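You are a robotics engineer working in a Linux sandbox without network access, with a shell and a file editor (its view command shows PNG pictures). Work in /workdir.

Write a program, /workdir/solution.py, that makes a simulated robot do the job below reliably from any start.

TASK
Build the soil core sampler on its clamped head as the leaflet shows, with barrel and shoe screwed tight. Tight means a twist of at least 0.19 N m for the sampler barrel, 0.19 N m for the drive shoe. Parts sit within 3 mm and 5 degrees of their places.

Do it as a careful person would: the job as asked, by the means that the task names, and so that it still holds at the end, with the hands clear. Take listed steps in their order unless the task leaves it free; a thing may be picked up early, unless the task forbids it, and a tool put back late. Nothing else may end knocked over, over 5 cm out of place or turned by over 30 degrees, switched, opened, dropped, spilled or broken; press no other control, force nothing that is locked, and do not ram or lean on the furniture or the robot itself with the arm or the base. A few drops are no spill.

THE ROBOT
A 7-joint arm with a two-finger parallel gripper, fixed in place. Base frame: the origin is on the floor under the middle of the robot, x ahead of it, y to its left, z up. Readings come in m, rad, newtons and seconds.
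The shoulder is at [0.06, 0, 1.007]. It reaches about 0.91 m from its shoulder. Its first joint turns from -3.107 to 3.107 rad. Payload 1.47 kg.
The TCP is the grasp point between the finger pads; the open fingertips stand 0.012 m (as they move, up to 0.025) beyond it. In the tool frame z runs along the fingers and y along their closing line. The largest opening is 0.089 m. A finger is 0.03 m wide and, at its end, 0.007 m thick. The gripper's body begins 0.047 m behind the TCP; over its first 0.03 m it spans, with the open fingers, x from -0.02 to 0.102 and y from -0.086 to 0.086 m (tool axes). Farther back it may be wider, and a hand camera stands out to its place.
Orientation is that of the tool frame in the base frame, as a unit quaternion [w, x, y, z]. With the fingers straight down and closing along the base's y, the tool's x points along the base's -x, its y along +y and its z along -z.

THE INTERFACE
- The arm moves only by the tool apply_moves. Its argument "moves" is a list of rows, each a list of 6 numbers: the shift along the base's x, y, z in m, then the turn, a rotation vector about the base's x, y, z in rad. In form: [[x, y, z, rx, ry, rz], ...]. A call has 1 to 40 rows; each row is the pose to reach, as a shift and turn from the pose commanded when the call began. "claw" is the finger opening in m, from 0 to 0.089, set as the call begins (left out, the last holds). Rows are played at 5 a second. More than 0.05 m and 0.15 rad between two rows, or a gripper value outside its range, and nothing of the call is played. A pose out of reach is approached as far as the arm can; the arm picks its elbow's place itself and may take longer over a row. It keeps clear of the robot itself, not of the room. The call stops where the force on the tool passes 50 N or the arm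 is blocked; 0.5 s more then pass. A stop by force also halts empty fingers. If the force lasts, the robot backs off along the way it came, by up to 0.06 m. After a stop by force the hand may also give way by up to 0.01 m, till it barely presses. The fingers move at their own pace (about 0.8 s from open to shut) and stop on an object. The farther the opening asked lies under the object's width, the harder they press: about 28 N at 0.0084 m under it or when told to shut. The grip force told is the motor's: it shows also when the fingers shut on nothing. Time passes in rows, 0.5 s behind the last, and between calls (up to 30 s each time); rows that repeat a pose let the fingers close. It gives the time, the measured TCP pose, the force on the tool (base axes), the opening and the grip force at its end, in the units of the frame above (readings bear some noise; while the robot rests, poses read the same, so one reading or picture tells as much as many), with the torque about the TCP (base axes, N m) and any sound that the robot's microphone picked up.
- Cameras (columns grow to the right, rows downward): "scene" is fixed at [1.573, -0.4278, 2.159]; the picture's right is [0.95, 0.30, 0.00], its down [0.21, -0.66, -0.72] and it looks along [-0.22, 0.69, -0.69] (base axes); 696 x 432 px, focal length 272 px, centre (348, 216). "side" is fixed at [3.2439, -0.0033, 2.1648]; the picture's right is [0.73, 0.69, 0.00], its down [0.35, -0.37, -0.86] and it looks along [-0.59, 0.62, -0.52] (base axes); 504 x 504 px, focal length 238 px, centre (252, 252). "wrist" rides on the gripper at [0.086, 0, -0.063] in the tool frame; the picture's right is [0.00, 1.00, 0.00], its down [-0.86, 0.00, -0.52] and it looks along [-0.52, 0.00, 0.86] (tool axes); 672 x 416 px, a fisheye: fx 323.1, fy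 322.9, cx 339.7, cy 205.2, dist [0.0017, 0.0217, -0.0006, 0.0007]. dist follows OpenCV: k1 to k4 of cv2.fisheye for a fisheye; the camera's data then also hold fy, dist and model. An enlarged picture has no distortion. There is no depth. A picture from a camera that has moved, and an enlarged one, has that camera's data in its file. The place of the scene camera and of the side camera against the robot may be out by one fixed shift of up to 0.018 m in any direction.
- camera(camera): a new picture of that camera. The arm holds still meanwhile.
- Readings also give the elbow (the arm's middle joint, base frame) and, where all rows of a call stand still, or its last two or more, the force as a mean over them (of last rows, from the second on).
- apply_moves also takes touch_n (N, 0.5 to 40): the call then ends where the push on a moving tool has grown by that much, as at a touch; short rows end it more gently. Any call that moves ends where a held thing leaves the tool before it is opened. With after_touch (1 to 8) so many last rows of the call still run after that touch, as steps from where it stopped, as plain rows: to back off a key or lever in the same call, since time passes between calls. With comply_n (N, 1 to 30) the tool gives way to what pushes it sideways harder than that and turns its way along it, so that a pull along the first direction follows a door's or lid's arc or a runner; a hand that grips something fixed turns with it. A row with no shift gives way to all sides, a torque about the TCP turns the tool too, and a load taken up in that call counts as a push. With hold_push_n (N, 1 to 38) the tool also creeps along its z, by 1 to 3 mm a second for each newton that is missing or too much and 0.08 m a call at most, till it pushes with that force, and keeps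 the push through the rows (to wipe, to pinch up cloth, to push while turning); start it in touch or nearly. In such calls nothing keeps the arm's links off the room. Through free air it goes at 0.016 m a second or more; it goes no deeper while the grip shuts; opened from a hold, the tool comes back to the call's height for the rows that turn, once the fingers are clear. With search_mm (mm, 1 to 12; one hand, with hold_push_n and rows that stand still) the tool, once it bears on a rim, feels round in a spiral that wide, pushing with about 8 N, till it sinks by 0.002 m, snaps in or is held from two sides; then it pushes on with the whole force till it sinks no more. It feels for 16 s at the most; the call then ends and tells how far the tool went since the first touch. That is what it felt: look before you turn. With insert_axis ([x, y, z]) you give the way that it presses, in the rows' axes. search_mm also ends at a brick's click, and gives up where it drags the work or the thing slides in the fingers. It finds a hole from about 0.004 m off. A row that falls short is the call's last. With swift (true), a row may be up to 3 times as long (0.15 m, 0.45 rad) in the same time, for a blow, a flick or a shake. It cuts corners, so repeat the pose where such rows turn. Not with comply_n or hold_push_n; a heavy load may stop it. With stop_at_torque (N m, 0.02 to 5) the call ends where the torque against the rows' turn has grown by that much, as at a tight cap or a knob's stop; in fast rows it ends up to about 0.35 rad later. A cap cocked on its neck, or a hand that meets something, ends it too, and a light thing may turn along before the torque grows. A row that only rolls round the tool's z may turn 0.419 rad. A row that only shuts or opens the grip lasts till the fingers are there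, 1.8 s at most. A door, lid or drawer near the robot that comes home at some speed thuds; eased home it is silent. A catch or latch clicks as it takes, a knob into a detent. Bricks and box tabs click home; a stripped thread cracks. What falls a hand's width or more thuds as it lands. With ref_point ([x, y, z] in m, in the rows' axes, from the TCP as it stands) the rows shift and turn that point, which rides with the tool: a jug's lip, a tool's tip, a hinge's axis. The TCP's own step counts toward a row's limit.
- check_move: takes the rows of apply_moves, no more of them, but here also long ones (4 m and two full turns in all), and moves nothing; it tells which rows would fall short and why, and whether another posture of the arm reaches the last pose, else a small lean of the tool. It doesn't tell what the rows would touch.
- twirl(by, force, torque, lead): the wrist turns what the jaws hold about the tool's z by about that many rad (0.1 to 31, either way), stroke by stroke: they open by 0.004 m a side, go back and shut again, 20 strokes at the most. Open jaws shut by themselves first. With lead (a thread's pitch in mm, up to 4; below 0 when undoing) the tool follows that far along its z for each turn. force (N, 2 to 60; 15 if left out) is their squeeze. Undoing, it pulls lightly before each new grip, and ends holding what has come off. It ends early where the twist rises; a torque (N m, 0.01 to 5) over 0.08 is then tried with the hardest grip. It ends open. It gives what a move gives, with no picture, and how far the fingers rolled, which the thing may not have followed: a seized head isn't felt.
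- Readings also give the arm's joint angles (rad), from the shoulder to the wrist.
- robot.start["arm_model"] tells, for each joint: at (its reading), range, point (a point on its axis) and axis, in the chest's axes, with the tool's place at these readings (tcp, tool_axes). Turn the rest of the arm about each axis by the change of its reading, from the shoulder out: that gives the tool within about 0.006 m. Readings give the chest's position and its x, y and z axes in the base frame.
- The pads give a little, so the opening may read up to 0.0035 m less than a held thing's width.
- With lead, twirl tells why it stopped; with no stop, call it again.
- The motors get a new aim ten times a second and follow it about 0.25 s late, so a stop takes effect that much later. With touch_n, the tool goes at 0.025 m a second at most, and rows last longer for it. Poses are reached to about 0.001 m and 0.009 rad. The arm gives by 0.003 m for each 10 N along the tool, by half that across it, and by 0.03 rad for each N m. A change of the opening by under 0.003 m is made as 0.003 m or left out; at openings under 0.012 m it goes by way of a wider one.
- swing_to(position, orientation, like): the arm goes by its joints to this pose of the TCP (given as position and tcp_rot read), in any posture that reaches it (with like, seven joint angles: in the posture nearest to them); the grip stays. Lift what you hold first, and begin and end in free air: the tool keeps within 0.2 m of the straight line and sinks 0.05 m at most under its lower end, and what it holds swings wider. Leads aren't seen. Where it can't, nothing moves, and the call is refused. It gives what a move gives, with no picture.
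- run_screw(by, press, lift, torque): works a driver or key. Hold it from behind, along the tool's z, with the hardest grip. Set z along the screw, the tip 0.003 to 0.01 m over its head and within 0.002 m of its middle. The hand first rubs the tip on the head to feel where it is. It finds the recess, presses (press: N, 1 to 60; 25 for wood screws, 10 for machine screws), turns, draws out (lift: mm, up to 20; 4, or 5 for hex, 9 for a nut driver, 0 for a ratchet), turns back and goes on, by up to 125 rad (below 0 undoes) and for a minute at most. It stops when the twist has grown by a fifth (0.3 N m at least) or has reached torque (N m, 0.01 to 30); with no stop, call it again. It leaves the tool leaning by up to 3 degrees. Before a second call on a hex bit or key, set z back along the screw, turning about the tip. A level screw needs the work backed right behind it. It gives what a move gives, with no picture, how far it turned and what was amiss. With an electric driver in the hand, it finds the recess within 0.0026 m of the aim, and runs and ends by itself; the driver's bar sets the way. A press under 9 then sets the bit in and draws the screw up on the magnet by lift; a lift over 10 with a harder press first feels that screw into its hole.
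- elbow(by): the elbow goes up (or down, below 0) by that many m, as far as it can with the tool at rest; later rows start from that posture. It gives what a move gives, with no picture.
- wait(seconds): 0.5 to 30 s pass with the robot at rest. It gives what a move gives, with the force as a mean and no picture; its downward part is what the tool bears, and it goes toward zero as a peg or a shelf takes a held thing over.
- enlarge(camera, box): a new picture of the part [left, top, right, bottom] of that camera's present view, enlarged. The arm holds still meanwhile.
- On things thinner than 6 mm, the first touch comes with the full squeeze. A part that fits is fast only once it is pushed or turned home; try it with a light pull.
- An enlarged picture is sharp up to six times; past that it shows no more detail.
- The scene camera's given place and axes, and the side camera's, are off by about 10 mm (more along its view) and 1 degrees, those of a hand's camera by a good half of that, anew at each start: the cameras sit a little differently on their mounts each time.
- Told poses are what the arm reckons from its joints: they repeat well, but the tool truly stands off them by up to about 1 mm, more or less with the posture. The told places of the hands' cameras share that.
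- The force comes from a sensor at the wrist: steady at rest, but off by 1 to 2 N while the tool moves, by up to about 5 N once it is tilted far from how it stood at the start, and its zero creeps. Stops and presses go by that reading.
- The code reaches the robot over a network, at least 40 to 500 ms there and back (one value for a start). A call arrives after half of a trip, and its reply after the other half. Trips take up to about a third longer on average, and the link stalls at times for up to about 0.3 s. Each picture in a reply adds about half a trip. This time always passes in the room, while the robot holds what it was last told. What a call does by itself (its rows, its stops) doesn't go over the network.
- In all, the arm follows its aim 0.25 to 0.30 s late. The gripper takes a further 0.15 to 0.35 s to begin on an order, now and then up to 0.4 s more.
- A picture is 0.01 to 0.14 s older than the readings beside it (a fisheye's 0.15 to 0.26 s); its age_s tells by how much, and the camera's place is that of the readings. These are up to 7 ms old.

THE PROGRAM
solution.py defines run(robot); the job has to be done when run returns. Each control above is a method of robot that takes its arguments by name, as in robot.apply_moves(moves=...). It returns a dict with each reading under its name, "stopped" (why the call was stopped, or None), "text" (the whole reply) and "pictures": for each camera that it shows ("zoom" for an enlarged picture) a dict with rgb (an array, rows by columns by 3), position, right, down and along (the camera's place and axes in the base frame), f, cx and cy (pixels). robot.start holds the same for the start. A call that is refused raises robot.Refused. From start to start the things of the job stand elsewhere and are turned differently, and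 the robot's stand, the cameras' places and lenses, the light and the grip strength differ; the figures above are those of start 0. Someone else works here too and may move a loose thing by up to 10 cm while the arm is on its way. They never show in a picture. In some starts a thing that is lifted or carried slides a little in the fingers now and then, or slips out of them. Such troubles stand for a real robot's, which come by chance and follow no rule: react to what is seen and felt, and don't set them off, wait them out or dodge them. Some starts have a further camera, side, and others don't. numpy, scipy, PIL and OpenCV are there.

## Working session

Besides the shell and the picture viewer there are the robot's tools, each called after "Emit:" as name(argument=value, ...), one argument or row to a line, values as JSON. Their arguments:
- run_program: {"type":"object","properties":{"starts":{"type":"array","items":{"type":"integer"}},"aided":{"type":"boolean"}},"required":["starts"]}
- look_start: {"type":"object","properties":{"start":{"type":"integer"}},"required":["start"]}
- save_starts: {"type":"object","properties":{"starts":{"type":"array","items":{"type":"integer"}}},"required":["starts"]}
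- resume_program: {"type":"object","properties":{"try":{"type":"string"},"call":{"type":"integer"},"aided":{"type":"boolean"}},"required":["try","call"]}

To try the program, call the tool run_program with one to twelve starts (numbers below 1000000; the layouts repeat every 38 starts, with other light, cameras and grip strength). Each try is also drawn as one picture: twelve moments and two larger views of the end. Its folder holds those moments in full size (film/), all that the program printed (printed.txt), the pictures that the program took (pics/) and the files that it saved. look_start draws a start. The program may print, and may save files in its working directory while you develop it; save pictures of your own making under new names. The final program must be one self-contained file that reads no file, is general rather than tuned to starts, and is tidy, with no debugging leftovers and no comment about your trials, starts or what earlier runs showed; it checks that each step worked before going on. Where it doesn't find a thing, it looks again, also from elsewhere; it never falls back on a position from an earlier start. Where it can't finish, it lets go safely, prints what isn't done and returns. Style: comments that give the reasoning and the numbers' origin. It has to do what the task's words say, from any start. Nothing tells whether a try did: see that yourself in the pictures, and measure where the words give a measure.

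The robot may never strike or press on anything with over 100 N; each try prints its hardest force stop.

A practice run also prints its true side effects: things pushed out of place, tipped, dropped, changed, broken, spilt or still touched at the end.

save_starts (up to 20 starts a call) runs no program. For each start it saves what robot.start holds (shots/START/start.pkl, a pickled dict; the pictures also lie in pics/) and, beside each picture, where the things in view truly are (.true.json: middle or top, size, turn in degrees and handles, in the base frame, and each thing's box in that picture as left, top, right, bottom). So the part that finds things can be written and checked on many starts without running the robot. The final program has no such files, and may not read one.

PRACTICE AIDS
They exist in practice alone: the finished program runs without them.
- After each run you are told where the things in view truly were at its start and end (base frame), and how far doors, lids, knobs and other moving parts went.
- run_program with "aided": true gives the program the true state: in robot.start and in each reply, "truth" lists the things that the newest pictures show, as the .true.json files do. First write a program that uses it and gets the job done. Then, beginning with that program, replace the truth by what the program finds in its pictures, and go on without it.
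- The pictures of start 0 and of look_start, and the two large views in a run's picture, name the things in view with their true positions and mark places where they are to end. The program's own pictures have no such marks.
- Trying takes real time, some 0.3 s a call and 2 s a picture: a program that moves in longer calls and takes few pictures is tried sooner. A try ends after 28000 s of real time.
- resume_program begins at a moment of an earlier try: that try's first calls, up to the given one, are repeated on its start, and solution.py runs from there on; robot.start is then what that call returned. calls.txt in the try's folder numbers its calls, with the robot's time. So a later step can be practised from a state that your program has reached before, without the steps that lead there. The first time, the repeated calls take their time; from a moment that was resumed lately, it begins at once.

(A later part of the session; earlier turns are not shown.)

```bash
cd /workdir && cat src/f_arm.py src/g_scene.py src/h_find.py
```

```text
class Setback(Exception):
    """A step didn't work out. The job takes a fresh look and tries again."""


class Arm:
    """The robot's controls, with moves given as poses in the base frame."""

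    # The hand camera's nominal place and axes (right, down, along) in the tool frame.
    EYE = np.array([86.2, 0.0, -62.7]) * MM
    EYE_TILT = -0.5433
    EYE_AXES = turn([0.0, EYE_TILT, 0.0]) @ turn(UP * np.pi / 2)

    def __init__(self, robot):
        self.robot = robot
        self.chain = Chain(robot.start)
        self.lens = robot.start["pictures"]["wrist"]
        self.mount = np.zeros(6)  # the hand camera's error on its mount
        self.offset = np.zeros(3)  # from the TCP as read to the TCP as the camera's place has it
        self.read(robot.start)

    def read(self, reply):
        self.p = reply["position"] + self.offset
        self.R = Rotation.from_quat(np.roll(reply["tcp_rot"], -1)).as_matrix()
        self.q = np.array(reply["joint angles"])
        self.width = reply["width"]
        self.force, self.torque = np.array(reply["contact_force"]), np.array(reply["ft_torque"])
        self.stopped = reply["stopped"]
        return reply

    def call(self, control, **arguments):
        try:
            return getattr(self.robot, control)(**arguments)
        except self.robot.Refused as why:
            raise Setback(f"{control} was refused: {why}") from why

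    def rows(self, rows, **options):
        return self.read(self.call("apply_moves", moves=np.array(rows, float).tolist(), **options))

    def shift(self, shift, rotvec=(0.0, 0.0, 0.0), step=0.02, **options):
        """Move straight by the shift and turn, at one step or 0.1 rad a row."""
        count = np.ceil(max(np.linalg.norm(shift) / step, np.linalg.norm(rotvec) / 0.1))
        shares = np.linspace(0, 1, int(np.clip(count, 1, 40)) + 1)[1:, None]
        return self.rows(shares * np.r_[shift, rotvec], **options)

    def go(self, p, R, **options):
        return self.shift(p - self.p, rotvec_of(R @ self.R.T), **options)

    def settle(self, target, point=np.zeros(3), within=0.6 * MM):
        """Bring a point that rides with the tool to the target.

        Moves end up to a millimetre off, and the joints stick and jump in short
        ones. So each try takes out only part of the miss, and a near miss is kept.
        """
        for _ in range(6):
            miss = target - self.p - self.R @ point
            if np.linalg.norm(miss * [1, 1, 0.5]) < within:
                return
            self.shift(0.7 * miss)

    def claw(self, opening):
        return self.rows(np.zeros((2, 6)), claw=float(opening))

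    def swing(self, q):
        """Go to this posture by the joints. If the robot finds no way, the tool goes straight to its pose."""
        (p,), (R,), _, _ = self.chain.forward(q[None])
        quaternion = np.roll(Rotation.from_matrix(R).as_quat(), 1)
        try:
            self.read(self.call("swing_to", position=p.tolist(), orientation=quaternion.tolist(), like=q.tolist()))
        except Setback:
            self.go(p + self.offset, R)

    def glide(self, postures):
        """Take the tool through the postures' poses at an even 0.06 m or 0.4 rad a second."""
        q = filled(np.vstack([self.q, postures]), 0.005)
        p, R, _, _ = self.chain.forward(q)
        steps = np.maximum(np.linalg.norm(np.diff(p, axis=0), axis=1) / 0.012,
                           np.linalg.norm(rotvec_of(R[1:] @ R[:-1].transpose(0, 2, 1)), axis=1) / 0.08)
        rows = np.r_[np.flatnonzero(np.diff(np.cumsum(steps).astype(int))) + 1, len(q) - 1]
        for part in np.array_split(rows, len(rows) // 20 + 1):
            # In rows the arm picks its posture itself. It would wind up a wrist that is
            # nearly straight, so short swings go there. Elsewhere the elbow may have to be put back.
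            swings = part[::-4][::-1]
            if np.abs(q[part, 5]).min() > 0.3:
                self.rows(np.c_[p[part] + self.offset - self.p, rotvec_of(R[part] @ self.R.T)])
                swings = part[-1:] if np.abs(self.q - q[part[-1]]).max() > 0.25 else []
            for i in swings:
                if not self.stopped:
                    self.swing(q[i])
            if self.stopped:
                return

    def picture(self, box):
        view = View(self.call("enlarge", camera="wrist", box=box)["pictures"]["zoom"], self.mount)
        # The two accounts of the hand's place differ by a millimetre or so, changing
        # with the posture. Things are measured by the camera, so its account counts.
        self.R = view.told_axes @ self.EYE_AXES.T
        change = view.told_eye - self.R @ self.EYE - self.p
        self.p, self.offset = self.p + change, self.offset + change
        for low, high in hand_boxes(self.width)[:6]:
            view.hide(self.p + grid(*zip(low, high)) @ self.R.T)
        return view

    def wide_view(self):
        """The largest square that the hand camera has."""
        height, width = self.lens["rgb"].shape[:2]
        view = self.picture([(width - height) // 2, 0, (width + height) // 2, height])
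        view.hidden[int(0.83 * len(view.hidden)):] = 1  # the hand's white body may show there
        return view

    def close_view(self, point, radius):
        """An enlarged picture of the ball round the point."""
        size = np.array(self.lens["rgb"].shape[1::-1])
        sight = self.EYE_AXES.T @ (self.R.T @ (point - self.p) - self.EYE) - self.mount[:3]
        aside = np.linalg.norm(sight[:2]) + 1e-9
        # In a fisheye the distance from the centre goes with the angle.
        middle = [self.lens["cx"], self.lens["cy"]] + self.lens["f"] * np.arctan2(aside, sight[2]) * sight[:2] / aside
        half = int(np.clip(self.lens["f"] * radius / np.linalg.norm(sight), 45, size[1] // 2))
        middle = np.clip(np.round(middle), half, size - half).astype(int)
        return self.picture(np.r_[middle - half, middle + half].tolist())


class Block:
    """A box, given by its middle, its axes (columns) and half its size."""

    def __init__(self, middle, axes, half):
        self.middle, self.axes, self.half = middle, axes, np.array(half)

    def gap(self, points):
        beyond = np.maximum(np.abs((points - self.middle) @ self.axes) - self.half, 0.0)
        return np.sqrt(np.einsum("...i,...i", beyond, beyond))

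    def corners(self, margin=0.0):
        return self.middle + grid(*zip(-self.half - margin, self.half + margin)) @ self.axes.T


class Turned:
    """A turned shape at a pose."""

    def __init__(self, shape, pose):
        self.shape, self.pose = shape, pose

    def gap(self, points):
        cells, beyond = self.shape.cells(self.pose, points)
        return np.hypot(self.shape.distance[cells], beyond)

    def corners(self, margin=0.0):
        """Rings of points round its outside."""
        hull = cv2.convexHull(np.float32(self.shape.corners))[:, 0]
        r, z = (hull + margin * np.sign(hull))[hull[:, 0] > 0.45 * self.shape.radius].T[..., None, None]
        u, v = across(self.pose.axis)
        t = np.arange(16)[:, None] * np.pi / 8
        return (self.pose.at(z) + r * (np.cos(t) * u + np.sin(t) * v)).reshape(-1, 3)


class Patch:
    """Things of unknown form, taken as solid up to a top over their cells of the table."""

    def __init__(self, cells, mask, top):
        self.origin, self.cell, self.top = cells[0, 0, :2], cells[1, 0, 0] - cells[0, 0, 0], top
        self.distance = self.cell * np.minimum(cv2.distanceTransform(np.uint8(~mask), cv2.DIST_L2, 5), 1e3)

    def gap(self, points):
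        index = np.clip(np.round((points[..., :2] - self.origin) / self.cell), 0, len(self.distance) - 1).astype(int)
        return np.hypot(self.distance[index[..., 0], index[..., 1]], np.maximum(points[..., 2] - self.top, 0.0))


def clamp_solids(head, yaw):
    """The plate, the block and the bolts under the head."""
    foot, axes = np.r_[head.middle[:2], TABLE], turn(yaw * UP)
    bolts = [Block(foot + axes @ (BOLT * [x, y, 0.5]), axes, [5 * MM, 5 * MM, BOLT[2] / 2]) for x, y in grid([-1, 1], [-1, 1])]
    return [Block(foot + UP * size[2] / 2, axes, size * [1, 1, 0.5]) for size in (PLATE, BLOCK)] + bolts


def sort_colours(view):
    """Masks of a wide view by colour.

    Tones are logarithms of red and blue to green and of the brightness, less
    those of the green table, so that the light's colour and strength drop out.
    """
    logs = np.log(cv2.GaussianBlur(view.rgb, (0, 0), 1.0) + 4)
    tones = logs[..., [0, 2, 1]] - logs[..., 1:2] * [1, 1, 0]
    greenish = opened((tones[..., :2] < -0.03).all(-1) & (tones[..., 2] > 3.6), 5)
    if greenish.mean() < 0.02:
        raise Setback("the table isn't in view")
    red, blue, light = (tones - np.median(tones[greenish], 0)).transpose(2, 0, 1)
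    green = opened((np.abs(red) < 0.07) & (np.abs(blue) < 0.08) & (light > -0.8), 3)
    white = (red > 0.07) & (red < 0.3) & (blue > -0.02) & (blue < 0.25) & (light > -0.5)
    # Leaflets are brighter than the table, have drawings within their bounds, and are far wider than any part.
    bright = opened(white & (light > -0.1) & (view.hidden == 0), 5)
    _, labels, stats, _ = cv2.connectedComponentsWithStats(np.uint8(bright))
    paper = hull_of((labels > 0) & (stats[labels, cv2.CC_STAT_AREA] > 4000)) & ~green
    paper &= grown(opened(paper, 61), 14)
    # Parts that stand at the table's edge reach out over it in the picture.
    table = hull_of(opened(green, 9))
    top = grown(table, 20) & ~paper & (view.hidden == 0)
    masks = {"red": (red > 0.55) & (blue > -0.28), "orange": (red > 0.55) & (blue <= -0.28),
             "blue": (red < 0.1) & (blue > 0.2), "white": opened(white, 3),
             "dark": (light < -0.45) & (red < 0.3) & (blue < 0.2)}
    return {"green": green, "table": table, "paper": paper, **{name: mask & top for name, mask in masks.items()}}


def clamp_yaw(sights, head):
    """The plate's direction: blue just inside its rim, the table's green just outside."""
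    yaws = np.radians(np.arange(180.0))
    square = np.concatenate([grid([-1, 1], span(1, 0.1), [0]), grid(span(1, 0.1), [-1, 1], [0])])
    scores = np.zeros(len(yaws))
    for view, masks in sights:
        for colour, margin in (("blue", -2 * MM), ("green", 2 * MM)):
            rims = (square * (PLATE + margin)) @ turn(yaws[:, None] * UP).transpose(0, 2, 1)
            pixels = view.project(np.r_[head.middle[:2], TABLE + PLATE[2]] + rims)
            scores += view.sample(np.float32(masks[colour]), pixels).sum(1)
    return yaws[sum(np.roll(scores, i) for i in range(-2, 3)).argmax()]


def leaflet_slabs(edge):
    """The leaflets, from points along their front edges.

    They are 0.265 m high and lean back by 27 degrees, of which 24 are relied on.
    """
    slabs, lean, length, thickness = [], np.radians(24), 0.30, 0.30
    normals = np.array([level(a) for a in np.radians(np.arange(0, 180, 0.5))])
    while len(edge) > 50:
        bins = np.round(edge @ normals.T / (4 * MM)).astype(int)
        votes = np.array([np.bincount(b - bins.min(), minlength=np.ptp(bins) + 1) for b in bins.T])
        i, j = np.unravel_index(votes.argmax(), votes.shape)
        on_line = np.abs(bins[:, i] - bins.min() - j) <= 2
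        back = normals[i] * np.sign(j + bins.min())  # away from the robot
        along = np.cross(UP, back)
        # Of stretches more than 6 cm apart, the one with most points is the edge.
        places = np.sort(edge[on_line] @ along)
        places = max(np.split(places, np.flatnonzero(np.diff(places) > 0.06) + 1), key=len)
        if np.ptp(places) < 0.1:
            break
        on_line &= (edge @ along >= places[0] - MM) & (edge @ along <= places[-1] + MM)
        foot = back * np.median(edge[on_line] @ back) + along * (places[0] + places[-1]) / 2 + TABLE * UP
        axes = turn(along * lean) @ np.column_stack([back, along, UP])
        slabs.append(Block(foot + axes @ [thickness / 2, 0, length / 2], axes,
                           [thickness / 2, np.ptp(places) / 2 + 0.01, length / 2]))
        edge = edge[~on_line]
    return slabs


class Scene:
    """The table and whatever stands on it besides the known solids, from wide views.

    A cell of the table is free if any view shows green there. Of the others,
    the white ones belong to a leaflet, and the rest to things as high as the
    gearbox (0.075 m) at most.
    """

    def __init__(self, sights, centre, known):
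        steps = span(0.5, 2.5 * MM)
        cells = (np.r_[centre[:2], TABLE] + grid(steps, steps, [0.0])).reshape(len(steps), len(steps), 3)
        seen, free, white, border = np.zeros((4,) + cells.shape[:2], int)
        for view, masks in sights:
            for solid in known:
                view.hide(solid.corners(4 * MM))
            shown = view.shows(cells)
            green, paper = (shown & (view.sample(np.uint8(masks[c]), view.project(cells)) > 0) for c in ("green", "paper"))
            seen, free, white = seen + shown, free + green, white + paper
            border += grown(green, 2) & grown(paper, 2)
        table = hull_of(opened(free > 0, 5))
        # Only an edge that touches the table is at the same place from every side.
        slabs = leaflet_slabs(cells[border > 1] * [1, 1, 0])
        taken = (seen > 0) & (free == 0)
        for slab in slabs:
            local = (cells - slab.middle) @ slab.axes + [slab.half[0], 0, 0]
            taken &= (local[..., 0] < -6 * MM) | (np.abs(local[..., 1]) > slab.half[1])
        self.solids = slabs + [Patch(cells, opened(taken & (white > 0), 5), TABLE + 0.27),
                               Patch(cells, opened(taken & table, 5), TABLE + 0.08),
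                               Block(np.r_[centre[:2], TABLE - 1.0], np.eye(3), [2.0, 2.0, 1.0])]
        # Where a part could be put down: in full view and well in from the table's edge.
        self.spots = cells[::8, ::8][((free > 0) & ~grown(~table, 28))[::8, ::8]]


def blobs(mask, size, count):
    """The middles of the spots of this size (px) where the mask is denser than round them."""
    mask = np.float32(mask)
    density = cv2.GaussianBlur(cv2.blur(mask, (size, size)) - cv2.blur(mask, (3 * size, 3 * size)), (0, 0), size / 6)
    middles = []
    while len(middles) < count and density.max() > 0.08:
        middles.append(cv2.minMaxLoc(density)[3])
        cv2.circle(density, middles[-1], size, 0, -1)
    return middles


def resting(shape, point, axis):
    """The pose with this axis in which the shape rests on the table under the point."""
    axis = unit(axis)
    height = (shape.corners @ [np.linalg.norm(axis[:2]), -axis[2]]).max()
    return Pose([point[0], point[1], TABLE + height], axis)


def level_shifts(reach, step):
    return grid(span(reach, step), span(reach, step), [0.0])


def mostly_shown(view, shape, pose):
    """Whether enough of the part is in view to judge by: a small piece of an outline fits on almost anything."""
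    edges = shape.edges(pose, view.eye)[0]
    return view.inside(view.project(edges)).mean() > 0.9 and len(view.outline(shape, pose)[0]) > 0.5 * len(edges)


def guess_head(view, masks):
    """Likely poses of the head in a wide view, the best first. It is the white thing on blue."""
    height, guesses = TABLE + BLOCK[2] + HEAD.half, []
    for pixel in blobs(masks["white"] & (cv2.blur(np.float32(masks["blue"]), (71, 71)) > 0.2), 35, 4):
        guesses += view.search(HEAD, [Pose(view.onto(pixel, height))], level_shifts(0.02, 1.5 * MM), 1.5 * MM)[:1]
    return [pose for pose, _ in sorted(guesses, key=lambda guess: -guess[1])]


def axes_at(slope):
    """Axes all round at this slope, 15 degrees apart."""
    yaws = np.arange(24) * np.pi / 12 if np.cos(slope) > 0.1 else [0.0]
    return [np.cos(slope) * level(yaw) + np.sin(slope) * UP for yaw in yaws]


def guess_part(part, view, masks, slopes):
    """Likely poses of a part on the table in a wide view, the best first."""
    mask, guesses = masks[part.colour] & (view.hidden == 0), []
    size = int(part.width / view.pixel_size(view.onto(view.centre, TABLE)))
    for pixel in blobs(mask, size, 8):
        for axes in map(axes_at, slopes):
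            point = view.onto(pixel, resting(part.shape, UP, axes[0]).middle[2])
            poses = [resting(part.shape, point, axis) for axis in axes]
            pose, score = view.search(part.shape, poses, level_shifts(0.6 * part.width + 4 * MM, 2 * MM), 2 * MM)[0]
            # The part's colour is to fill the guess and to end with it.
            body, halo = (view.silhouette(Turned(part.shape, pose).corners(m)) > 0 for m in (0.0, 8 * MM))
            if view.shows(Turned(part.shape, pose).corners()).mean() > 0.6:
                guesses.append((pose, score + 0.5 * (mask[body].mean() - mask[halo & ~body].mean())))
    best = []
    for pose, score in sorted(guesses, key=lambda guess: -guess[1]):
        if score > 0.6 and not any(np.linalg.norm(pose.middle - other.middle) < 8 * MM
                                   and abs(pose.axis @ other.axis) > 0.97 for other in best):
            best.append(pose)
    return best


def fit_on_table(shape, view, pose, reach):
    """Refine the pose of something that rests on the table, known to within reach."""
    pose = resting(shape, pose.middle, pose.axis)
    poses, turns = [pose], 0.015 * np.eye(3)[:2]
    if abs(pose.axis[2]) < 0.9:
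        poses = [pose.moved(0.0, UP * yaw) for yaw in span(25 * reach, 0.04)]
        turns = [0.05 * UP, 0.02 * across(pose.axis)[0]]
    # Soft edges make a part look smaller or larger by half a percent, as if it were farther or nearer.
    shifts = [*(2 * MM * np.eye(3)[:2]), 0.005 * (pose.middle - view.eye)]
    return view.locate(shape, poses, level_shifts(reach, 0.8 * MM), 0.8 * MM, ways(shifts, turns))


def fit_either_way(part, view, pose, reach):
    """As fit_on_table, for a guess that may have the ends mixed up. The liner's ends are alike."""
    flipped = Pose(pose.middle, pose.axis * ([-1, -1, 1] if abs(pose.axis[2]) < 0.9 else -1))
    fits = [fit_on_table(part.shape, view, guess, reach) for guess in ([pose] if part is LINER else [pose, flipped])]
    return max(fits, key=lambda fit: fit[1] + 0.03 * fit[0].axis[2])


def fit_any_way(part, view, guess, slopes):
    """Check a guess from a wide view, which is too coarse to tell for sure how a small part lies."""
    fits = [fit_either_way(part, view, guess, 0.012)]
    if fits[0][1] < PLAIN and len(slopes) > 1:
        poses = [resting(part.shape, guess.middle, axis) for slope in slopes for axis in axes_at(slope)]
        found = view.search(part.shape, poses, level_shifts(0.012, 1.5 * MM), 1.5 * MM)
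        fits += [fit_either_way(part, view, pose, 4 * MM) for pose, _ in found[:3]]
    return max(fits, key=lambda fit: fit[1])


class Propped(Pose):
    """The pose of a fallen part that has come to rest on the head or its clamp."""


def guess_propped(part, sights, head, solids):
    """Points close to the solids where the part's colour shows from all sides, the best first."""
    shape, step = part.shape, 4 * MM
    points = head.middle + grid(span(0.1, step), span(0.1, step), np.arange(-0.036, 0.13, step))
    gap = np.min([solid.gap(points) for solid in solids], 0)
    points = points[(gap > 0.6 * min(shape.radius, shape.half)) & (gap < shape.reach)]
    density = np.zeros(len(points))
    for view, masks in sights:
        mask = np.float32(masks[part.colour] & (view.hidden == 0))
        mask = cv2.GaussianBlur(mask, (0, 0), 0.5 * shape.radius / view.pixel_size(head.middle))
        density += view.sample(mask, view.project(points)[:, None])[:, 0] / len(sights)
    while density.max() > 0.15:
        yield (best := points[density.argmax()])
        density[np.linalg.norm(points - best, axis=1) < 1.5 * shape.reach] = 0.0


def directions(apart):
    """Unit vectors all round, this angle apart, in a spiral."""
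    i = np.arange(int(4 * np.pi / apart ** 2))
    z, azimuths = np.linspace(1, -1, len(i)), np.pi * (3 - np.sqrt(5)) * i
    return np.c_[np.sqrt(1 - z ** 2) * np.cos(azimuths), np.sqrt(1 - z ** 2) * np.sin(azimuths), z]


def fit_propped(shape, view, guess, reach, tilt):
    """Find a part that needn't rest on the table, known to within reach and the angle tilt."""
    sight, step = guess.middle - view.eye, reach / 6
    axes = [guess.axis] + [axis for axis in directions(5 * MM / shape.reach) if angle_between(axis, guess.axis) < tilt]
    # Its size in the picture tells how far away it is.
    poses = [Pose(guess.middle + depth * unit(sight), axis) for axis in axes
             for depth in span(reach, 0.05 * np.linalg.norm(sight))]
    shifts = grid(span(reach, step), span(reach, step)) @ across(unit(sight))
    free = ways([*(MM * np.eye(3)), 0.02 * sight], 0.1 * np.eye(3))
    fits = [view.fit(shape, pose, free, 1.5 * step) for pose, _ in view.search(shape, poses, shifts, step)[:30]]
    pose, support = view.fit(shape, max(fits, key=lambda fit: fit[1])[0], free)
    return Propped(pose.middle, pose.axis), support


def find_propped(part, views, middle):
    """The pose near the middle on which two of the views agree, or None.

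    With so much freedom to move, an outline fits on the rings of other parts in any one view.
    """
    for view in views:
        pose, support = fit_propped(part.shape, view, Pose(middle), 0.012, np.pi / 2 if part is LINER else np.pi)
        for other in [other for other in views if other is not view and support > SURE]:
            again, support_again = fit_propped(part.shape, other, pose, 6 * MM, 0.0)
            # Each view knows the distance least well, so the middle is where their lines of sight meet.
            sights = np.c_[unit(pose.middle - view.eye), unit(other.eye - again.middle)]
            depths = np.linalg.lstsq(sights, again.middle - pose.middle, rcond=None)[0]
            miss = np.linalg.norm(sights @ depths - again.middle + pose.middle)
            if support_again > SURE and miss < 2 * MM and angle_between(pose.axis, again.axis) < 0.08:
                return Propped(pose.middle + depths[0] * sights[:, 0], pose.axis + again.axis)
    return None


def colour_share(part, view, masks, pose):
    """How much of its place in a wide view has the part's colour."""
    body = view.silhouette(Turned(part.shape, pose).corners()) > 0
    return masks[part.colour][body].sum() / max(body.sum(), 1)


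def is_still_there(part, view, masks, pose):
    """Whether a wide view shows the part at this pose."""
    if view.shows(Turned(part.shape, pose).corners()).mean() < 0.8 or colour_share(part, view, masks, pose) < 0.15:
        return False
    return view.search(part.shape, [pose], level_shifts(1.5 * MM, 0.5 * MM), MM)[0][1] > 0.55


def sight_head(view, guess, reach):
    """The view with the pixel of the centre of the head's rim, or None if the head isn't in it."""
    pose, _ = view.search(HEAD, [guess], level_shifts(reach, MM), MM)[0]
    # How far away it is, is no better known than where.
    sight = unit(pose.middle - view.eye)
    poses = [pose.moved(depth * sight) for depth in span(reach, 2 * MM)]
    pose, _ = view.locate(HEAD, poses, level_shifts(2 * MM, 0.7 * MM), 0.7 * MM, ways(np.eye(3) * 3 * MM))
    pose, support = view.fit(HEAD, pose, ways(np.eye(3) * 3 * MM))
    return (view, view.project(pose.at(RIM))) if support > SURE else None


def solve_mount(sightings, head, mount):
    """The camera's mount error and the head's pose that agree best with all views of the head.

    A sighting is a view and the pixel in it of the centre of the head's rim.
    """
    def misses(x):
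        point, result = Pose(np.r_[x[6:], head.middle[2]]).at(RIM), []
        for view, pixel in sightings:
            view.set_mount(x[:6])
            # The arm knows its place to about 0.4 mm, the mount is off by some 5 mm and 0.6 degrees.
            result.append((view.project(point) - pixel) * view.pixel_size(point) / (0.4 * MM))
        return np.concatenate(result + [x[:3] / (5 * MM), x[3:6] / 0.01])

    x = least_squares(misses, np.r_[mount, head.middle[:2]], loss="soft_l1", f_scale=2.0, x_scale=MM).x
    return x[:6], Pose(np.r_[x[6:], head.middle[2]])
```

```bash
cd /workdir && cat src/i_plan.py src/j_bench.py
```

```text
HOVER = 0.06  # how far back along the fingers the hand looks before it goes in


class Stance:
    """A pose of the tool, the posture for it, and how awkward it is."""

    def __init__(self, cost, p, R, q):
        self.cost, self.p, self.R, self.q = cost, p, R, q


def holds(part):
    """The ways to have the part in the hand, as (cost, its pose in the tool frame), the best first."""
    result, (points, margins) = [], hand_points(part.opening)
    # The catcher is so low that slanting fingers get at it with their corners only.
    asides = span(13 * MM if part is CATCHER else 6.5 * MM, 6.5 * MM)
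    for rank, (height, depth) in enumerate(part.grips):
        for slant, aside in grid(np.radians(np.arange(-180, 180, 10)), asides):
            axis = -np.array([np.sin(slant), 0.0, np.cos(slant)])
            gripped = np.array([aside, 0.0, fingertip(part.width) - depth])
            held = Pose(gripped + (part.shape.half - height) * axis, axis)
            if (Turned(part.shape, held).gap(points) - margins).min() > 2 * MM:
                # Fingers along the axis centre a part best. The barrel has to be turned up in any case.
                skew = 0.0 if part is BARREL else 1.5 * abs(slant)
                result.append((skew + 0.7 * rank + 100 * abs(aside), held))
    return sorted(result, key=lambda hold: hold[0])


class Planner:
    """Finds poses and ways in which the hand and the arm keep clear of the solids."""

    def __init__(self, chain, solids):
        self.chain, self.solids = chain, solids
        self.base = Block(chain.shoulder - 0.1 * UP, np.eye(3), [0.07, 0.07, 0.17])

    def gaps(self, p, R, points, margins):
        """For each pose, the least distance of the points from each solid."""
        gaps = np.ones((len(p), len(self.solids) + 1))
        world = p[:, None] + points @ R.transpose(0, 2, 1)
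        for i, solid in enumerate(self.solids + [self.base]):
            if solid.gap(p).min() < 0.2:  # no point of the hand is farther than that from the TCP
                gaps[:, i] = (solid.gap(world) - margins).min(1)
        return gaps

    def link_gap(self, q):
        points = self.chain.links(q)
        return np.min([solid.gap(points).min(1) for solid in self.solids], 0) - self.chain.LINK_RADIUS

    def stances(self, p, R, hand, rise=0.0, room=MM):
        """Those of the poses that can be taken, from behind or from as high as rise, the best first."""
        if not len(p):
            return []
        q, good = self.chain.solve(p, R)
        # A stretched or folded elbow and a bent-back wrist leave no room to adjust.
        cost = (3 * np.maximum(1.2 - q[:, 3], 0) ** 2 + 5 * np.maximum(q[:, 3] - 2.6, 0) ** 2
                + 3 * np.maximum(q[:, 5] - 1.9, 0) ** 2 + 2 * np.maximum(np.abs(q[:, 6]) - 2.6, 0)
                + 0.05 * q[:, 4] ** 2 + 0.03 * q[:, 6] ** 2 + 0.5 * np.arccos(np.clip(-R[:, 2, 2], -1, 1)) ** 2)
        good &= (q[:, 3] > 0.7) & (q[:, 5] < 2.5)
        for back, up in ((0.0, 0.0), (HOVER / 2, 0.0), (HOVER, 0.0), (0.0, rise)):
            if not good.any():
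                return []
            p, R, q, cost = p[good], R[good], q[good], cost[good]
            at = p - back * R[..., 2] + up * UP
            gaps = self.gaps(at, R, *hand)
            there, good = self.chain.solve(at, R, q) if back or up else (q, True)
            good = good & (gaps.min(1) > room) & (self.link_gap(there) > 0.01) & (np.abs(there - q).max(1) < 0.9)
            cost = cost + 0.7 * np.exp(-np.maximum(gaps, 0.0) / (6 * MM)).sum(1) * (up == 0.0)
        return [Stance(cost[i], p[i], R[i], q[i]) for i in np.argsort(cost) if good[i]]

    def handlings(self, part, held, pose, rise=0.03):
        """The stances that have the held part at the pose. They differ by a spin about its axis."""
        in_tool, in_base = (np.column_stack([*across(axis), axis]) for axis in (held.axis, pose.axis))
        R = in_base @ turn(np.arange(24)[:, None] * np.pi / 12 * UP) @ in_tool.T
        R = R[R[:, 2, 2] < 0.2]
        p = pose.middle - R @ held.middle
        # The camera has to see the part, so its line of sight counts as part of the hand.
        points, margins = hand_points(part.opening, part.width)
        sight = np.linspace([0.02, 0.0, 0.008], Arm.EYE, 10)
        hand = np.vstack([points, sight]), np.r_[margins, np.zeros(len(sight))]
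        above = (p[:, 2:] + R[:, 2] @ points.T).min(1) > TABLE + MM
        return self.stances(p[above], R[above], hand, rise)

    def fittings(self, part, held, head):
        """The stances that put the held part on the head, at least far enough for it to stay."""
        return self.handlings(part, held, standing(part, head, part.stays), part.entry + LOOK - part.stays)

    def settings(self, part, held, rest, short=3 * MM):
        """The stances that put the held part down. A fingertip may land first, with the part that much short."""
        return self.handlings(part, held, rest.moved((short + MM) * UP))

    def direct(self, part, pose, head, fittings):
        """The best (cost, hold, stance) to pick the part up with and fit it, or None.

        fittings keeps what was worked out for each hold.
        """
        best = None
        for i, (cost, held) in enumerate(HOLDS[part]):
            if best and cost > best[0] - 1.4:  # even the best stances add about that much
                break
            picks = self.handlings(part, held, pose) if fittings.get(i, True) else []
            if picks and i not in fittings:
                fittings[i] = self.fittings(part, held, head)
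            for pick in picks[:6]:
                for fitting in fittings[i][:8]:
                    total = cost + 1.5 * pick.cost + fitting.cost + 0.05 * np.abs(pick.q - fitting.q).sum()
                    if not best or total < best[0]:
                        best = (total, held, pick)
        return best

    def rests(self, part, spots):
        """Poses on the table to put the part down in: in the open and at an easy reach."""
        room = np.min([solid.gap(spots + 0.01 * UP) for solid in self.solids if solid.gap(spots).max() > MM], 0)
        merit = np.minimum(room, 0.1) - 0.4 * np.abs(np.linalg.norm((spots - self.chain.shoulder)[:, :2], axis=1) - 0.52)
        axes = [UP] + [level(yaw) for yaw in np.arange(12) * np.pi / 6]
        for _ in range(3):
            spot = spots[np.argmax(np.where(room > part.shape.half + 0.025, merit, -np.inf))]
            merit[np.linalg.norm(spots - spot, axis=1) < 0.08] = -1.0
            yield [resting(part.shape, spot, axis) for axis in axes]

    def two_step(self, part, pose, head, spots, fittings, in_hand=None):
        """The best (cost, hold, stance to pick, pose to put down in) that gets the part ready to be fitted, or None.

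        With in_hand, the part is in that hold already.
        """
        firsts = [(0.0, in_hand, None)]
        if not in_hand:
            picks = [(cost, held, self.handlings(part, held, pose)[:1]) for cost, held in HOLDS[part]]
            firsts = sorted([(cost / 3 + pick[0].cost, held, pick[0]) for cost, held, pick in picks if pick],
                            key=lambda first: first[0])
        for rests in self.rests(part, spots):
            plans = []
            for rest in rests:
                puts = list(islice(((cost + put.cost, held, pick) for cost, held, pick in firsts
                                    for put in self.settings(part, held, rest)[:1]), 8))
                then = puts and self.direct(part, rest, head, fittings)
                # A part that is upside down may have to be turned in two goes.
                if then or puts and (in_hand or rest.axis[2] > pose.axis[2] + 0.5):
                    cost, held, pick = min(puts, key=lambda put: put[0])
                    plans.append((cost + (then[0] if then else 10.0), held, pick, rest))
            if plans:
                return min(plans, key=lambda plan: plan[0])
        return None

    def is_clear(self, q, hand, room):
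        p, R, _, _ = self.chain.forward(q)
        return (self.gaps(p, R, *hand).min(1) >= room) & (self.link_gap(q) > 0.0)

    def raised(self, start, goal, heights):
        """Postures on the straight line from one to the other, with the tool at these heights."""
        q = np.linspace(start, goal, len(heights))
        p, R, _, _ = self.chain.forward(q)
        return self.chain.solve(np.c_[np.linspace(p[0], p[-1], len(q))[:, :2], heights], R, q)[0]

    def route(self, start, goal, hand, low):
        """Postures that lead from one to the other, or None.

        The way is straight if that is clear, else over the top. A low way
        instead keeps as close to the table as the things on it allow.
        """
        ends, R, _, _ = self.chain.forward(np.array([start, goal]))
        room = min(12 * MM, 0.7 * self.gaps(ends, R, *hand).min())
        legs = max(np.linalg.norm(ends[1] - ends[0]) / 0.15, np.abs(goal - start)[:6].max() / 0.7, 1)
        count = int(np.ceil(legs * (8 if low else 1))) + 1
        courses = [np.linspace(*ends[:, 2], count)] + [np.full(count, ends[:, 2].max() + up) for up in np.arange(0.0, 0.3, 0.03)]
        if low:
            course = np.full(count, ends[:, 2].min())
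            for z in course[0] + np.arange(0.0, 0.2, 0.01):
                course[~self.is_clear(self.raised(start, goal, np.full(count, z)), hand, room)] = z + 0.01
            # It climbs a step before it has to, and comes down a step late.
            courses.insert(0, maximum_filter1d(course, 3))
        for course in courses:
            q = np.vstack([start, self.raised(start, goal, course), goal])
            if self.is_clear(filled(q, 0.03), hand, room - MM).all():
                return np.array([b for a, b in zip(q, q[1:]) if np.abs(b - a).max() > 0.005] or [goal])
        return None


def filled(q, step):
    """The postures with others between them, so that no joint turns by more than the step."""
    legs = [np.linspace(a, b, int(np.abs(b - a).max() / step) + 2)[1:] for a, b in zip(q, q[1:])]
    return np.vstack([q[0]] + legs)


def standing(part, head, foot):
    """The part upright on the head's axis, with its foot at this height."""
    return Pose([*head.middle[:2], foot + part.shape.half])


LOOK = 0.035  # a held part hangs this high over its entry while the camera looks past it
HOLDS = {part: holds(part) for part in PARTS}


class Bench:
    """What is known of the workplace, the looks that keep it up to date, and safe ways through it."""

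    def __init__(self, arm):
        self.arm = arm
        self.calibrated = False
        self.head = self.scene = None
        self.clamp = []
        self.loose = {}  # parts on the table and their poses
        self.fitted = {}  # parts on the head and their poses
        self.carried = None  # the part in the hand
        self.held = None  # its pose in the tool frame

    def bodies(self, without=None):
        """The head and the parts that are at rest."""
        poses = {**self.loose, **self.fitted}
        return [Turned(HEAD, self.head)] + [Turned(p.shape, pose) for p, pose in poses.items() if p is not without]

    def planner(self, without=None):
        return Planner(self.arm.chain, self.scene.solids + self.clamp + self.bodies(without))

    def in_hand(self):
        return self.held.out_of(self.arm.p, self.arm.R)

    def check_grip(self):
        """Fingers that lose their part close further."""
        if self.carried and abs(self.arm.width - self.carried.width) > 4 * MM:
            self.carried = None
            raise Setback("it has left the fingers")

    def travel(self, goal):
        """Go to the posture by a way that is clear, for the carried part too.

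        The parts are round, so they are carried low and slowly: one that slips
        out then stays near where it lands.
        """
        arm, planner = self.arm, self.planner()
        points, margins = hand_points(round(arm.width, 3))
        if self.carried:
            corners = Turned(self.carried.shape, self.held).corners()
            points, margins = np.vstack([points, corners]), np.r_[margins, np.zeros(len(corners))]
        for _ in range(4):
            if planner.gaps(arm.p[None], arm.R[None], points, margins).min() < 3 * MM:
                arm.shift(0.015 * UP)
                self.check_grip()
        route = planner.route(arm.q, goal, (points, margins), low=bool(self.carried))
        if route is None:
            raise Setback("no way there is clear")
        for move, way in [(arm.glide, route)] if self.carried else [(arm.swing, q) for q in route]:
            move(way)
            self.check_grip()
            if arm.stopped:
                raise Setback(f"the arm was stopped: {arm.stopped}")
        if np.abs(arm.q - goal).max() > 0.5 or np.linalg.norm(arm.p - arm.chain.forward(goal[None])[0]) > 0.01:
            raise Setback("the arm can't get there")

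    def travel_to(self, p, R, near=None):
        q, reached = self.arm.chain.solve(p[None], R[None], None if near is None else near[None])
        if not reached[0]:
            raise Setback("that is out of reach")
        self.travel(q[0])

    def station(self, azimuth, radius):
        """The posture in which the camera looks straight down from 0.41 m, above both leaflets."""
        R = tool_axes(azimuth + np.pi, Arm.EYE_TILT)
        eye = np.r_[self.arm.chain.shoulder[:2], TABLE + 0.41] + min(radius, 0.74) * level(azimuth)
        return self.arm.chain.solve((eye - R @ Arm.EYE)[None], R[None])[0][0]

    def stations(self):
        """Places to look from: three round the head, then others for what those miss."""
        out = (self.head.middle - self.arm.chain.shoulder)[:2]
        offsets = [(0.3, -0.04), (-0.3, -0.04), (0.0, 0.08), (0.55, -0.12), (0.0, -0.18), (-0.55, -0.12), (-0.5, 0.1)]
        return [self.station(azimuth_of(out) + aside, np.linalg.norm(out) + farther) for aside, farther in offsets]

    def close_view(self, shape, pose, spare=0.008):
        """An enlarged view of the shape that knows what may stand in its way."""
        view = self.arm.close_view(pose.middle, shape.reach + spare)
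        others = self.clamp[:2] + [body for body in self.bodies() if body.shape is not shape]
        if self.carried and self.carried.shape is not shape:
            others.append(Turned(self.carried.shape, self.in_hand()))
        view.covers = [other for other in others if other.gap(pose.middle) < 0.09]
        return view

    def find_head(self):
        """Look over the table from where the hand is, then to both sides, until the head shows."""
        arm = self.arm
        start = azimuth_of(arm.p - arm.chain.shoulder)
        arm.shift(UP * max(0.0, TABLE + 0.40 - arm.p[2]), step=0.03, claw=0.089)
        for radius, aside in grid([0.6, 0.45], [0.0, 0.55, -0.55, 1.1, -1.1]):
            try:
                arm.swing(self.station(start + aside, radius))
                view = arm.wide_view()
                masks = sort_colours(view)
            except Setback:
                continue
            for guess in guess_head(view, masks)[:2]:
                sighting = sight_head(arm.close_view(guess.middle, 0.04), guess, 6 * MM)
                if sighting:
                    arm.mount, self.head = solve_mount([sighting], guess, arm.mount)
                    return sighting
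        raise Setback("the clamped head is nowhere to be seen")

    def calibrate(self, sighting):
        """Find the camera's true place on the hand from views of the head.

        Turning the hand tells the camera's offset from the head's, and views from
        near and far, left and right, tell its tilt from its shift.
        """
        arm, sightings, sights = self.arm, [sighting], []
        for q in self.stations()[:3]:
            arm.swing(q)
            view = arm.wide_view()
            sights.append((view, sort_colours(view)))
        self.scene = Scene(sights, self.head.middle, [])
        yaw = azimuth_of(arm.chain.shoulder - self.head.middle)
        # (Turn of the hand, the head's place in the tool frame.) The fingertips stay above the liner's top.
        plan = [(0.0, place) for place in [(0, 0, 140), (40, 70, 95), (40, -70, 95), (-45, 0, 85)]]
        plan += [(twist, (0, 0, 85)) for twist in (0.7, 2.1, -0.7, -2.1)]
        twists = []
        for twist, place in plan:
            R = tool_axes(yaw + twist)
            try:
                self.travel_to(self.head.middle - R @ place * MM, R)
            except Setback:
                continue
            arm.rows(np.zeros((1, 6)))  # to let the hand come to rest
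            for reach in (12 * MM, 32 * MM):
                if sighting := sight_head(arm.close_view(self.head.middle, 0.028 + reach), self.head, reach):
                    sightings.append(sighting)
                    twists.append(twist)
                    arm.mount, self.head = solve_mount(sightings, self.head, arm.mount)
                    break
        if len(twists) < 5 or np.ptp(twists) < 2.0:
            raise Setback("the head shows too poorly to check the camera by")
        self.calibrated = True

    def spot(self, part, view, masks, slopes):
        """The pose of a part that shows in this wide view, checked in an enlarged one, or None."""
        for guess in guess_part(part, view, masks, slopes)[:3]:
            close = self.close_view(part.shape, guess, 0.014)
            pose, support = fit_any_way(part, close, guess, slopes)
            # From so far, a part on the clamp's plate looks just like one sunk into it.
            sunk = any(solid.gap(pose.middle) < min(part.shape.radius, part.shape.half) - 3 * MM for solid in self.clamp)
            # Bars beyond the table's edge pass for the straight flanks of a lying part.
            under = np.r_[pose.middle[:2], TABLE] + level_shifts(6 * MM, 6 * MM)
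            on_table = view.sample(np.uint8(masks["table"]), view.project(under)).all()
            if support > SURE and mostly_shown(close, part.shape, pose) and on_table and not sunk:
                return pose
        return None

    def spot_propped(self, part, sights):
        """Look for a fallen part on top of what is built, and wherever its colour shows by the clamp."""
        solids = self.clamp + [Turned(HEAD, self.head)] + [Turned(p.shape, pose) for p, pose in self.fitted.items()]
        middles = [standing(part, self.head, (part.entry + part.rest) / 2).middle,
                   *islice(guess_propped(part, sights, self.head, solids), 2)]
        views = []
        for q in self.stations()[2::-1]:
            self.travel(q)
            views.append([self.close_view(part.shape, Pose(middle), 0.016) for middle in middles])
        for middle, same in zip(middles, zip(*views)):
            pose = find_propped(part, same, middle)
            if pose and np.mean([colour_share(part, *sight, pose) for sight in sights]) > 0.15:
                on_axis = np.linalg.norm((pose.middle - self.head.middle)[:2]) < 3 * MM
                (self.fitted if on_axis and angle_between(pose.axis, UP) < 0.06 else self.loose)[part] = pose
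                return

    def survey(self, wanted):
        """Look at the whole table afresh. Any loose part may have been moved since the last time."""
        before, self.loose, sights = self.loose, {}, []
        # The big parts first, so that a small one isn't seen into them.
        missing = [part for part in (BARREL, SHOE, LINER, PISTON, CATCHER) if part not in self.fitted]
        stations = self.stations()
        # What isn't found lying as usual from the first three is looked for in every way and from everywhere.
        for i, q in enumerate(stations[:3] + stations[2::-1] + stations[3:]):
            if i >= 3 and wanted not in missing:
                break
            self.loose, known = {**before, **self.loose}, self.loose
            try:
                self.travel(q)
            finally:
                self.loose = known
            if i == 0:
                self.arm.claw(0.089)  # to get the fingers out of the picture's middle
            view = self.arm.wide_view()
            masks = sort_colours(view)
            sights.append((view, masks))
            for part in list(missing):
                for body in self.bodies():
                    view.hide(body.corners(MM))
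                if part in before and is_still_there(part, view, masks, before[part]):
                    self.loose[part] = before[part]
                elif pose := self.spot(part, view, masks, part.slopes[:1] if i < 3 else part.slopes):
                    self.loose[part] = pose
                if part in self.loose:
                    missing.remove(part)
        if not self.clamp:
            self.clamp = clamp_solids(self.head, clamp_yaw(sights, self.head))
        if wanted in missing:
            self.spot_propped(wanted, sights[:3])
        # A part that wasn't recognised is among the scene's things of unknown form.
        self.scene = Scene(sights, self.head.middle, self.clamp + self.bodies())

    def forget(self, part):
        """Drop a pose that has proved wrong. Its place counts as taken until the next survey."""
        self.scene.solids.append(Turned(part.shape, self.loose.pop(part, None) or self.fitted.pop(part)))

    def look_at_loose(self, part):
        """Measure a loose part from close by."""
        guess = self.loose[part]
        view = self.close_view(part.shape, guess)
        pose, support = (guess, 0.0) if isinstance(guess, Propped) else fit_either_way(part, view, guess, 4 * MM)
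        if support < SURE:
            pose, support = fit_propped(part.shape, view, guess, 6 * MM, 0.25)
        if support < SURE:
            self.forget(part)
            raise Setback("it isn't where it was")
        self.loose[part] = pose
        if angle_between(pose.axis, guess.axis) > 0.2:
            raise Setback("from close by it lies another way")
        return pose

    def look_in_hand(self, needed=True):
        """Measure how the carried part sits in the fingers. It can slide and swivel between their pads."""
        self.check_grip()
        shape, arm = self.carried.shape, self.arm
        view = self.close_view(shape, self.in_hand(), 0.012)
        guess, (x, y, z) = self.in_hand(), arm.R.T
        free = ways([MM * x, 0.3 * MM * y, MM * z], [0.005 * x, 0.03 * y, 0.005 * z])
        pose, support = view.fit(shape, guess, free)
        if support < PLAIN:
            poses = [guess.moved(0.0, swivel * y) for swivel in span(0.6, 0.04)]
            shifts = grid(span(0.02, MM), [0.0], span(0.02, MM)) @ arm.R.T
            found = view.locate(shape, poses, shifts, MM, free, tries=20)
            pose, support = max((pose, support), found, key=lambda fit: fit[1])
        if support > SURE:
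            self.held = pose.into(arm.p, arm.R)
        elif needed:
            raise Setback("it can't be made out in the fingers")

    def look_at_stack(self):
        """Measure the axis again in the arm's present posture, which shifts it by up to a millimetre."""
        top = self.bodies()[-1] if self.fitted else self.bodies()[0]
        view = self.close_view(top.shape, top.pose, 0.004)
        pose, support = view.fit(top.shape, top.pose, ways(np.diag([1.0, 1.0, 0.1]) * MM), 1.5 * MM)
        return pose if support > SURE else top.pose

    def look_on_head(self, part):
        """Measure a part on the head's axis, anywhere from its seat to its entry. Returns its pose or None."""
        guess = standing(part, self.head, part.rest)
        view = self.close_view(part.shape, guess.moved(0.004 * UP))
        free = ways(np.diag([0.4, 0.4, 2.0]) * MM, 0.02 * np.eye(3)[:2])
        heights = np.arange(part.seat - part.rest - MM, part.entry - part.rest + 3 * MM, 0.7 * MM)
        shifts = grid(span(0.7 * MM, 0.7 * MM), span(0.7 * MM, 0.7 * MM), heights)
        pose, support = view.locate(part.shape, [guess], shifts, 0.7 * MM, free)
        return pose if support > SURE else None
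```

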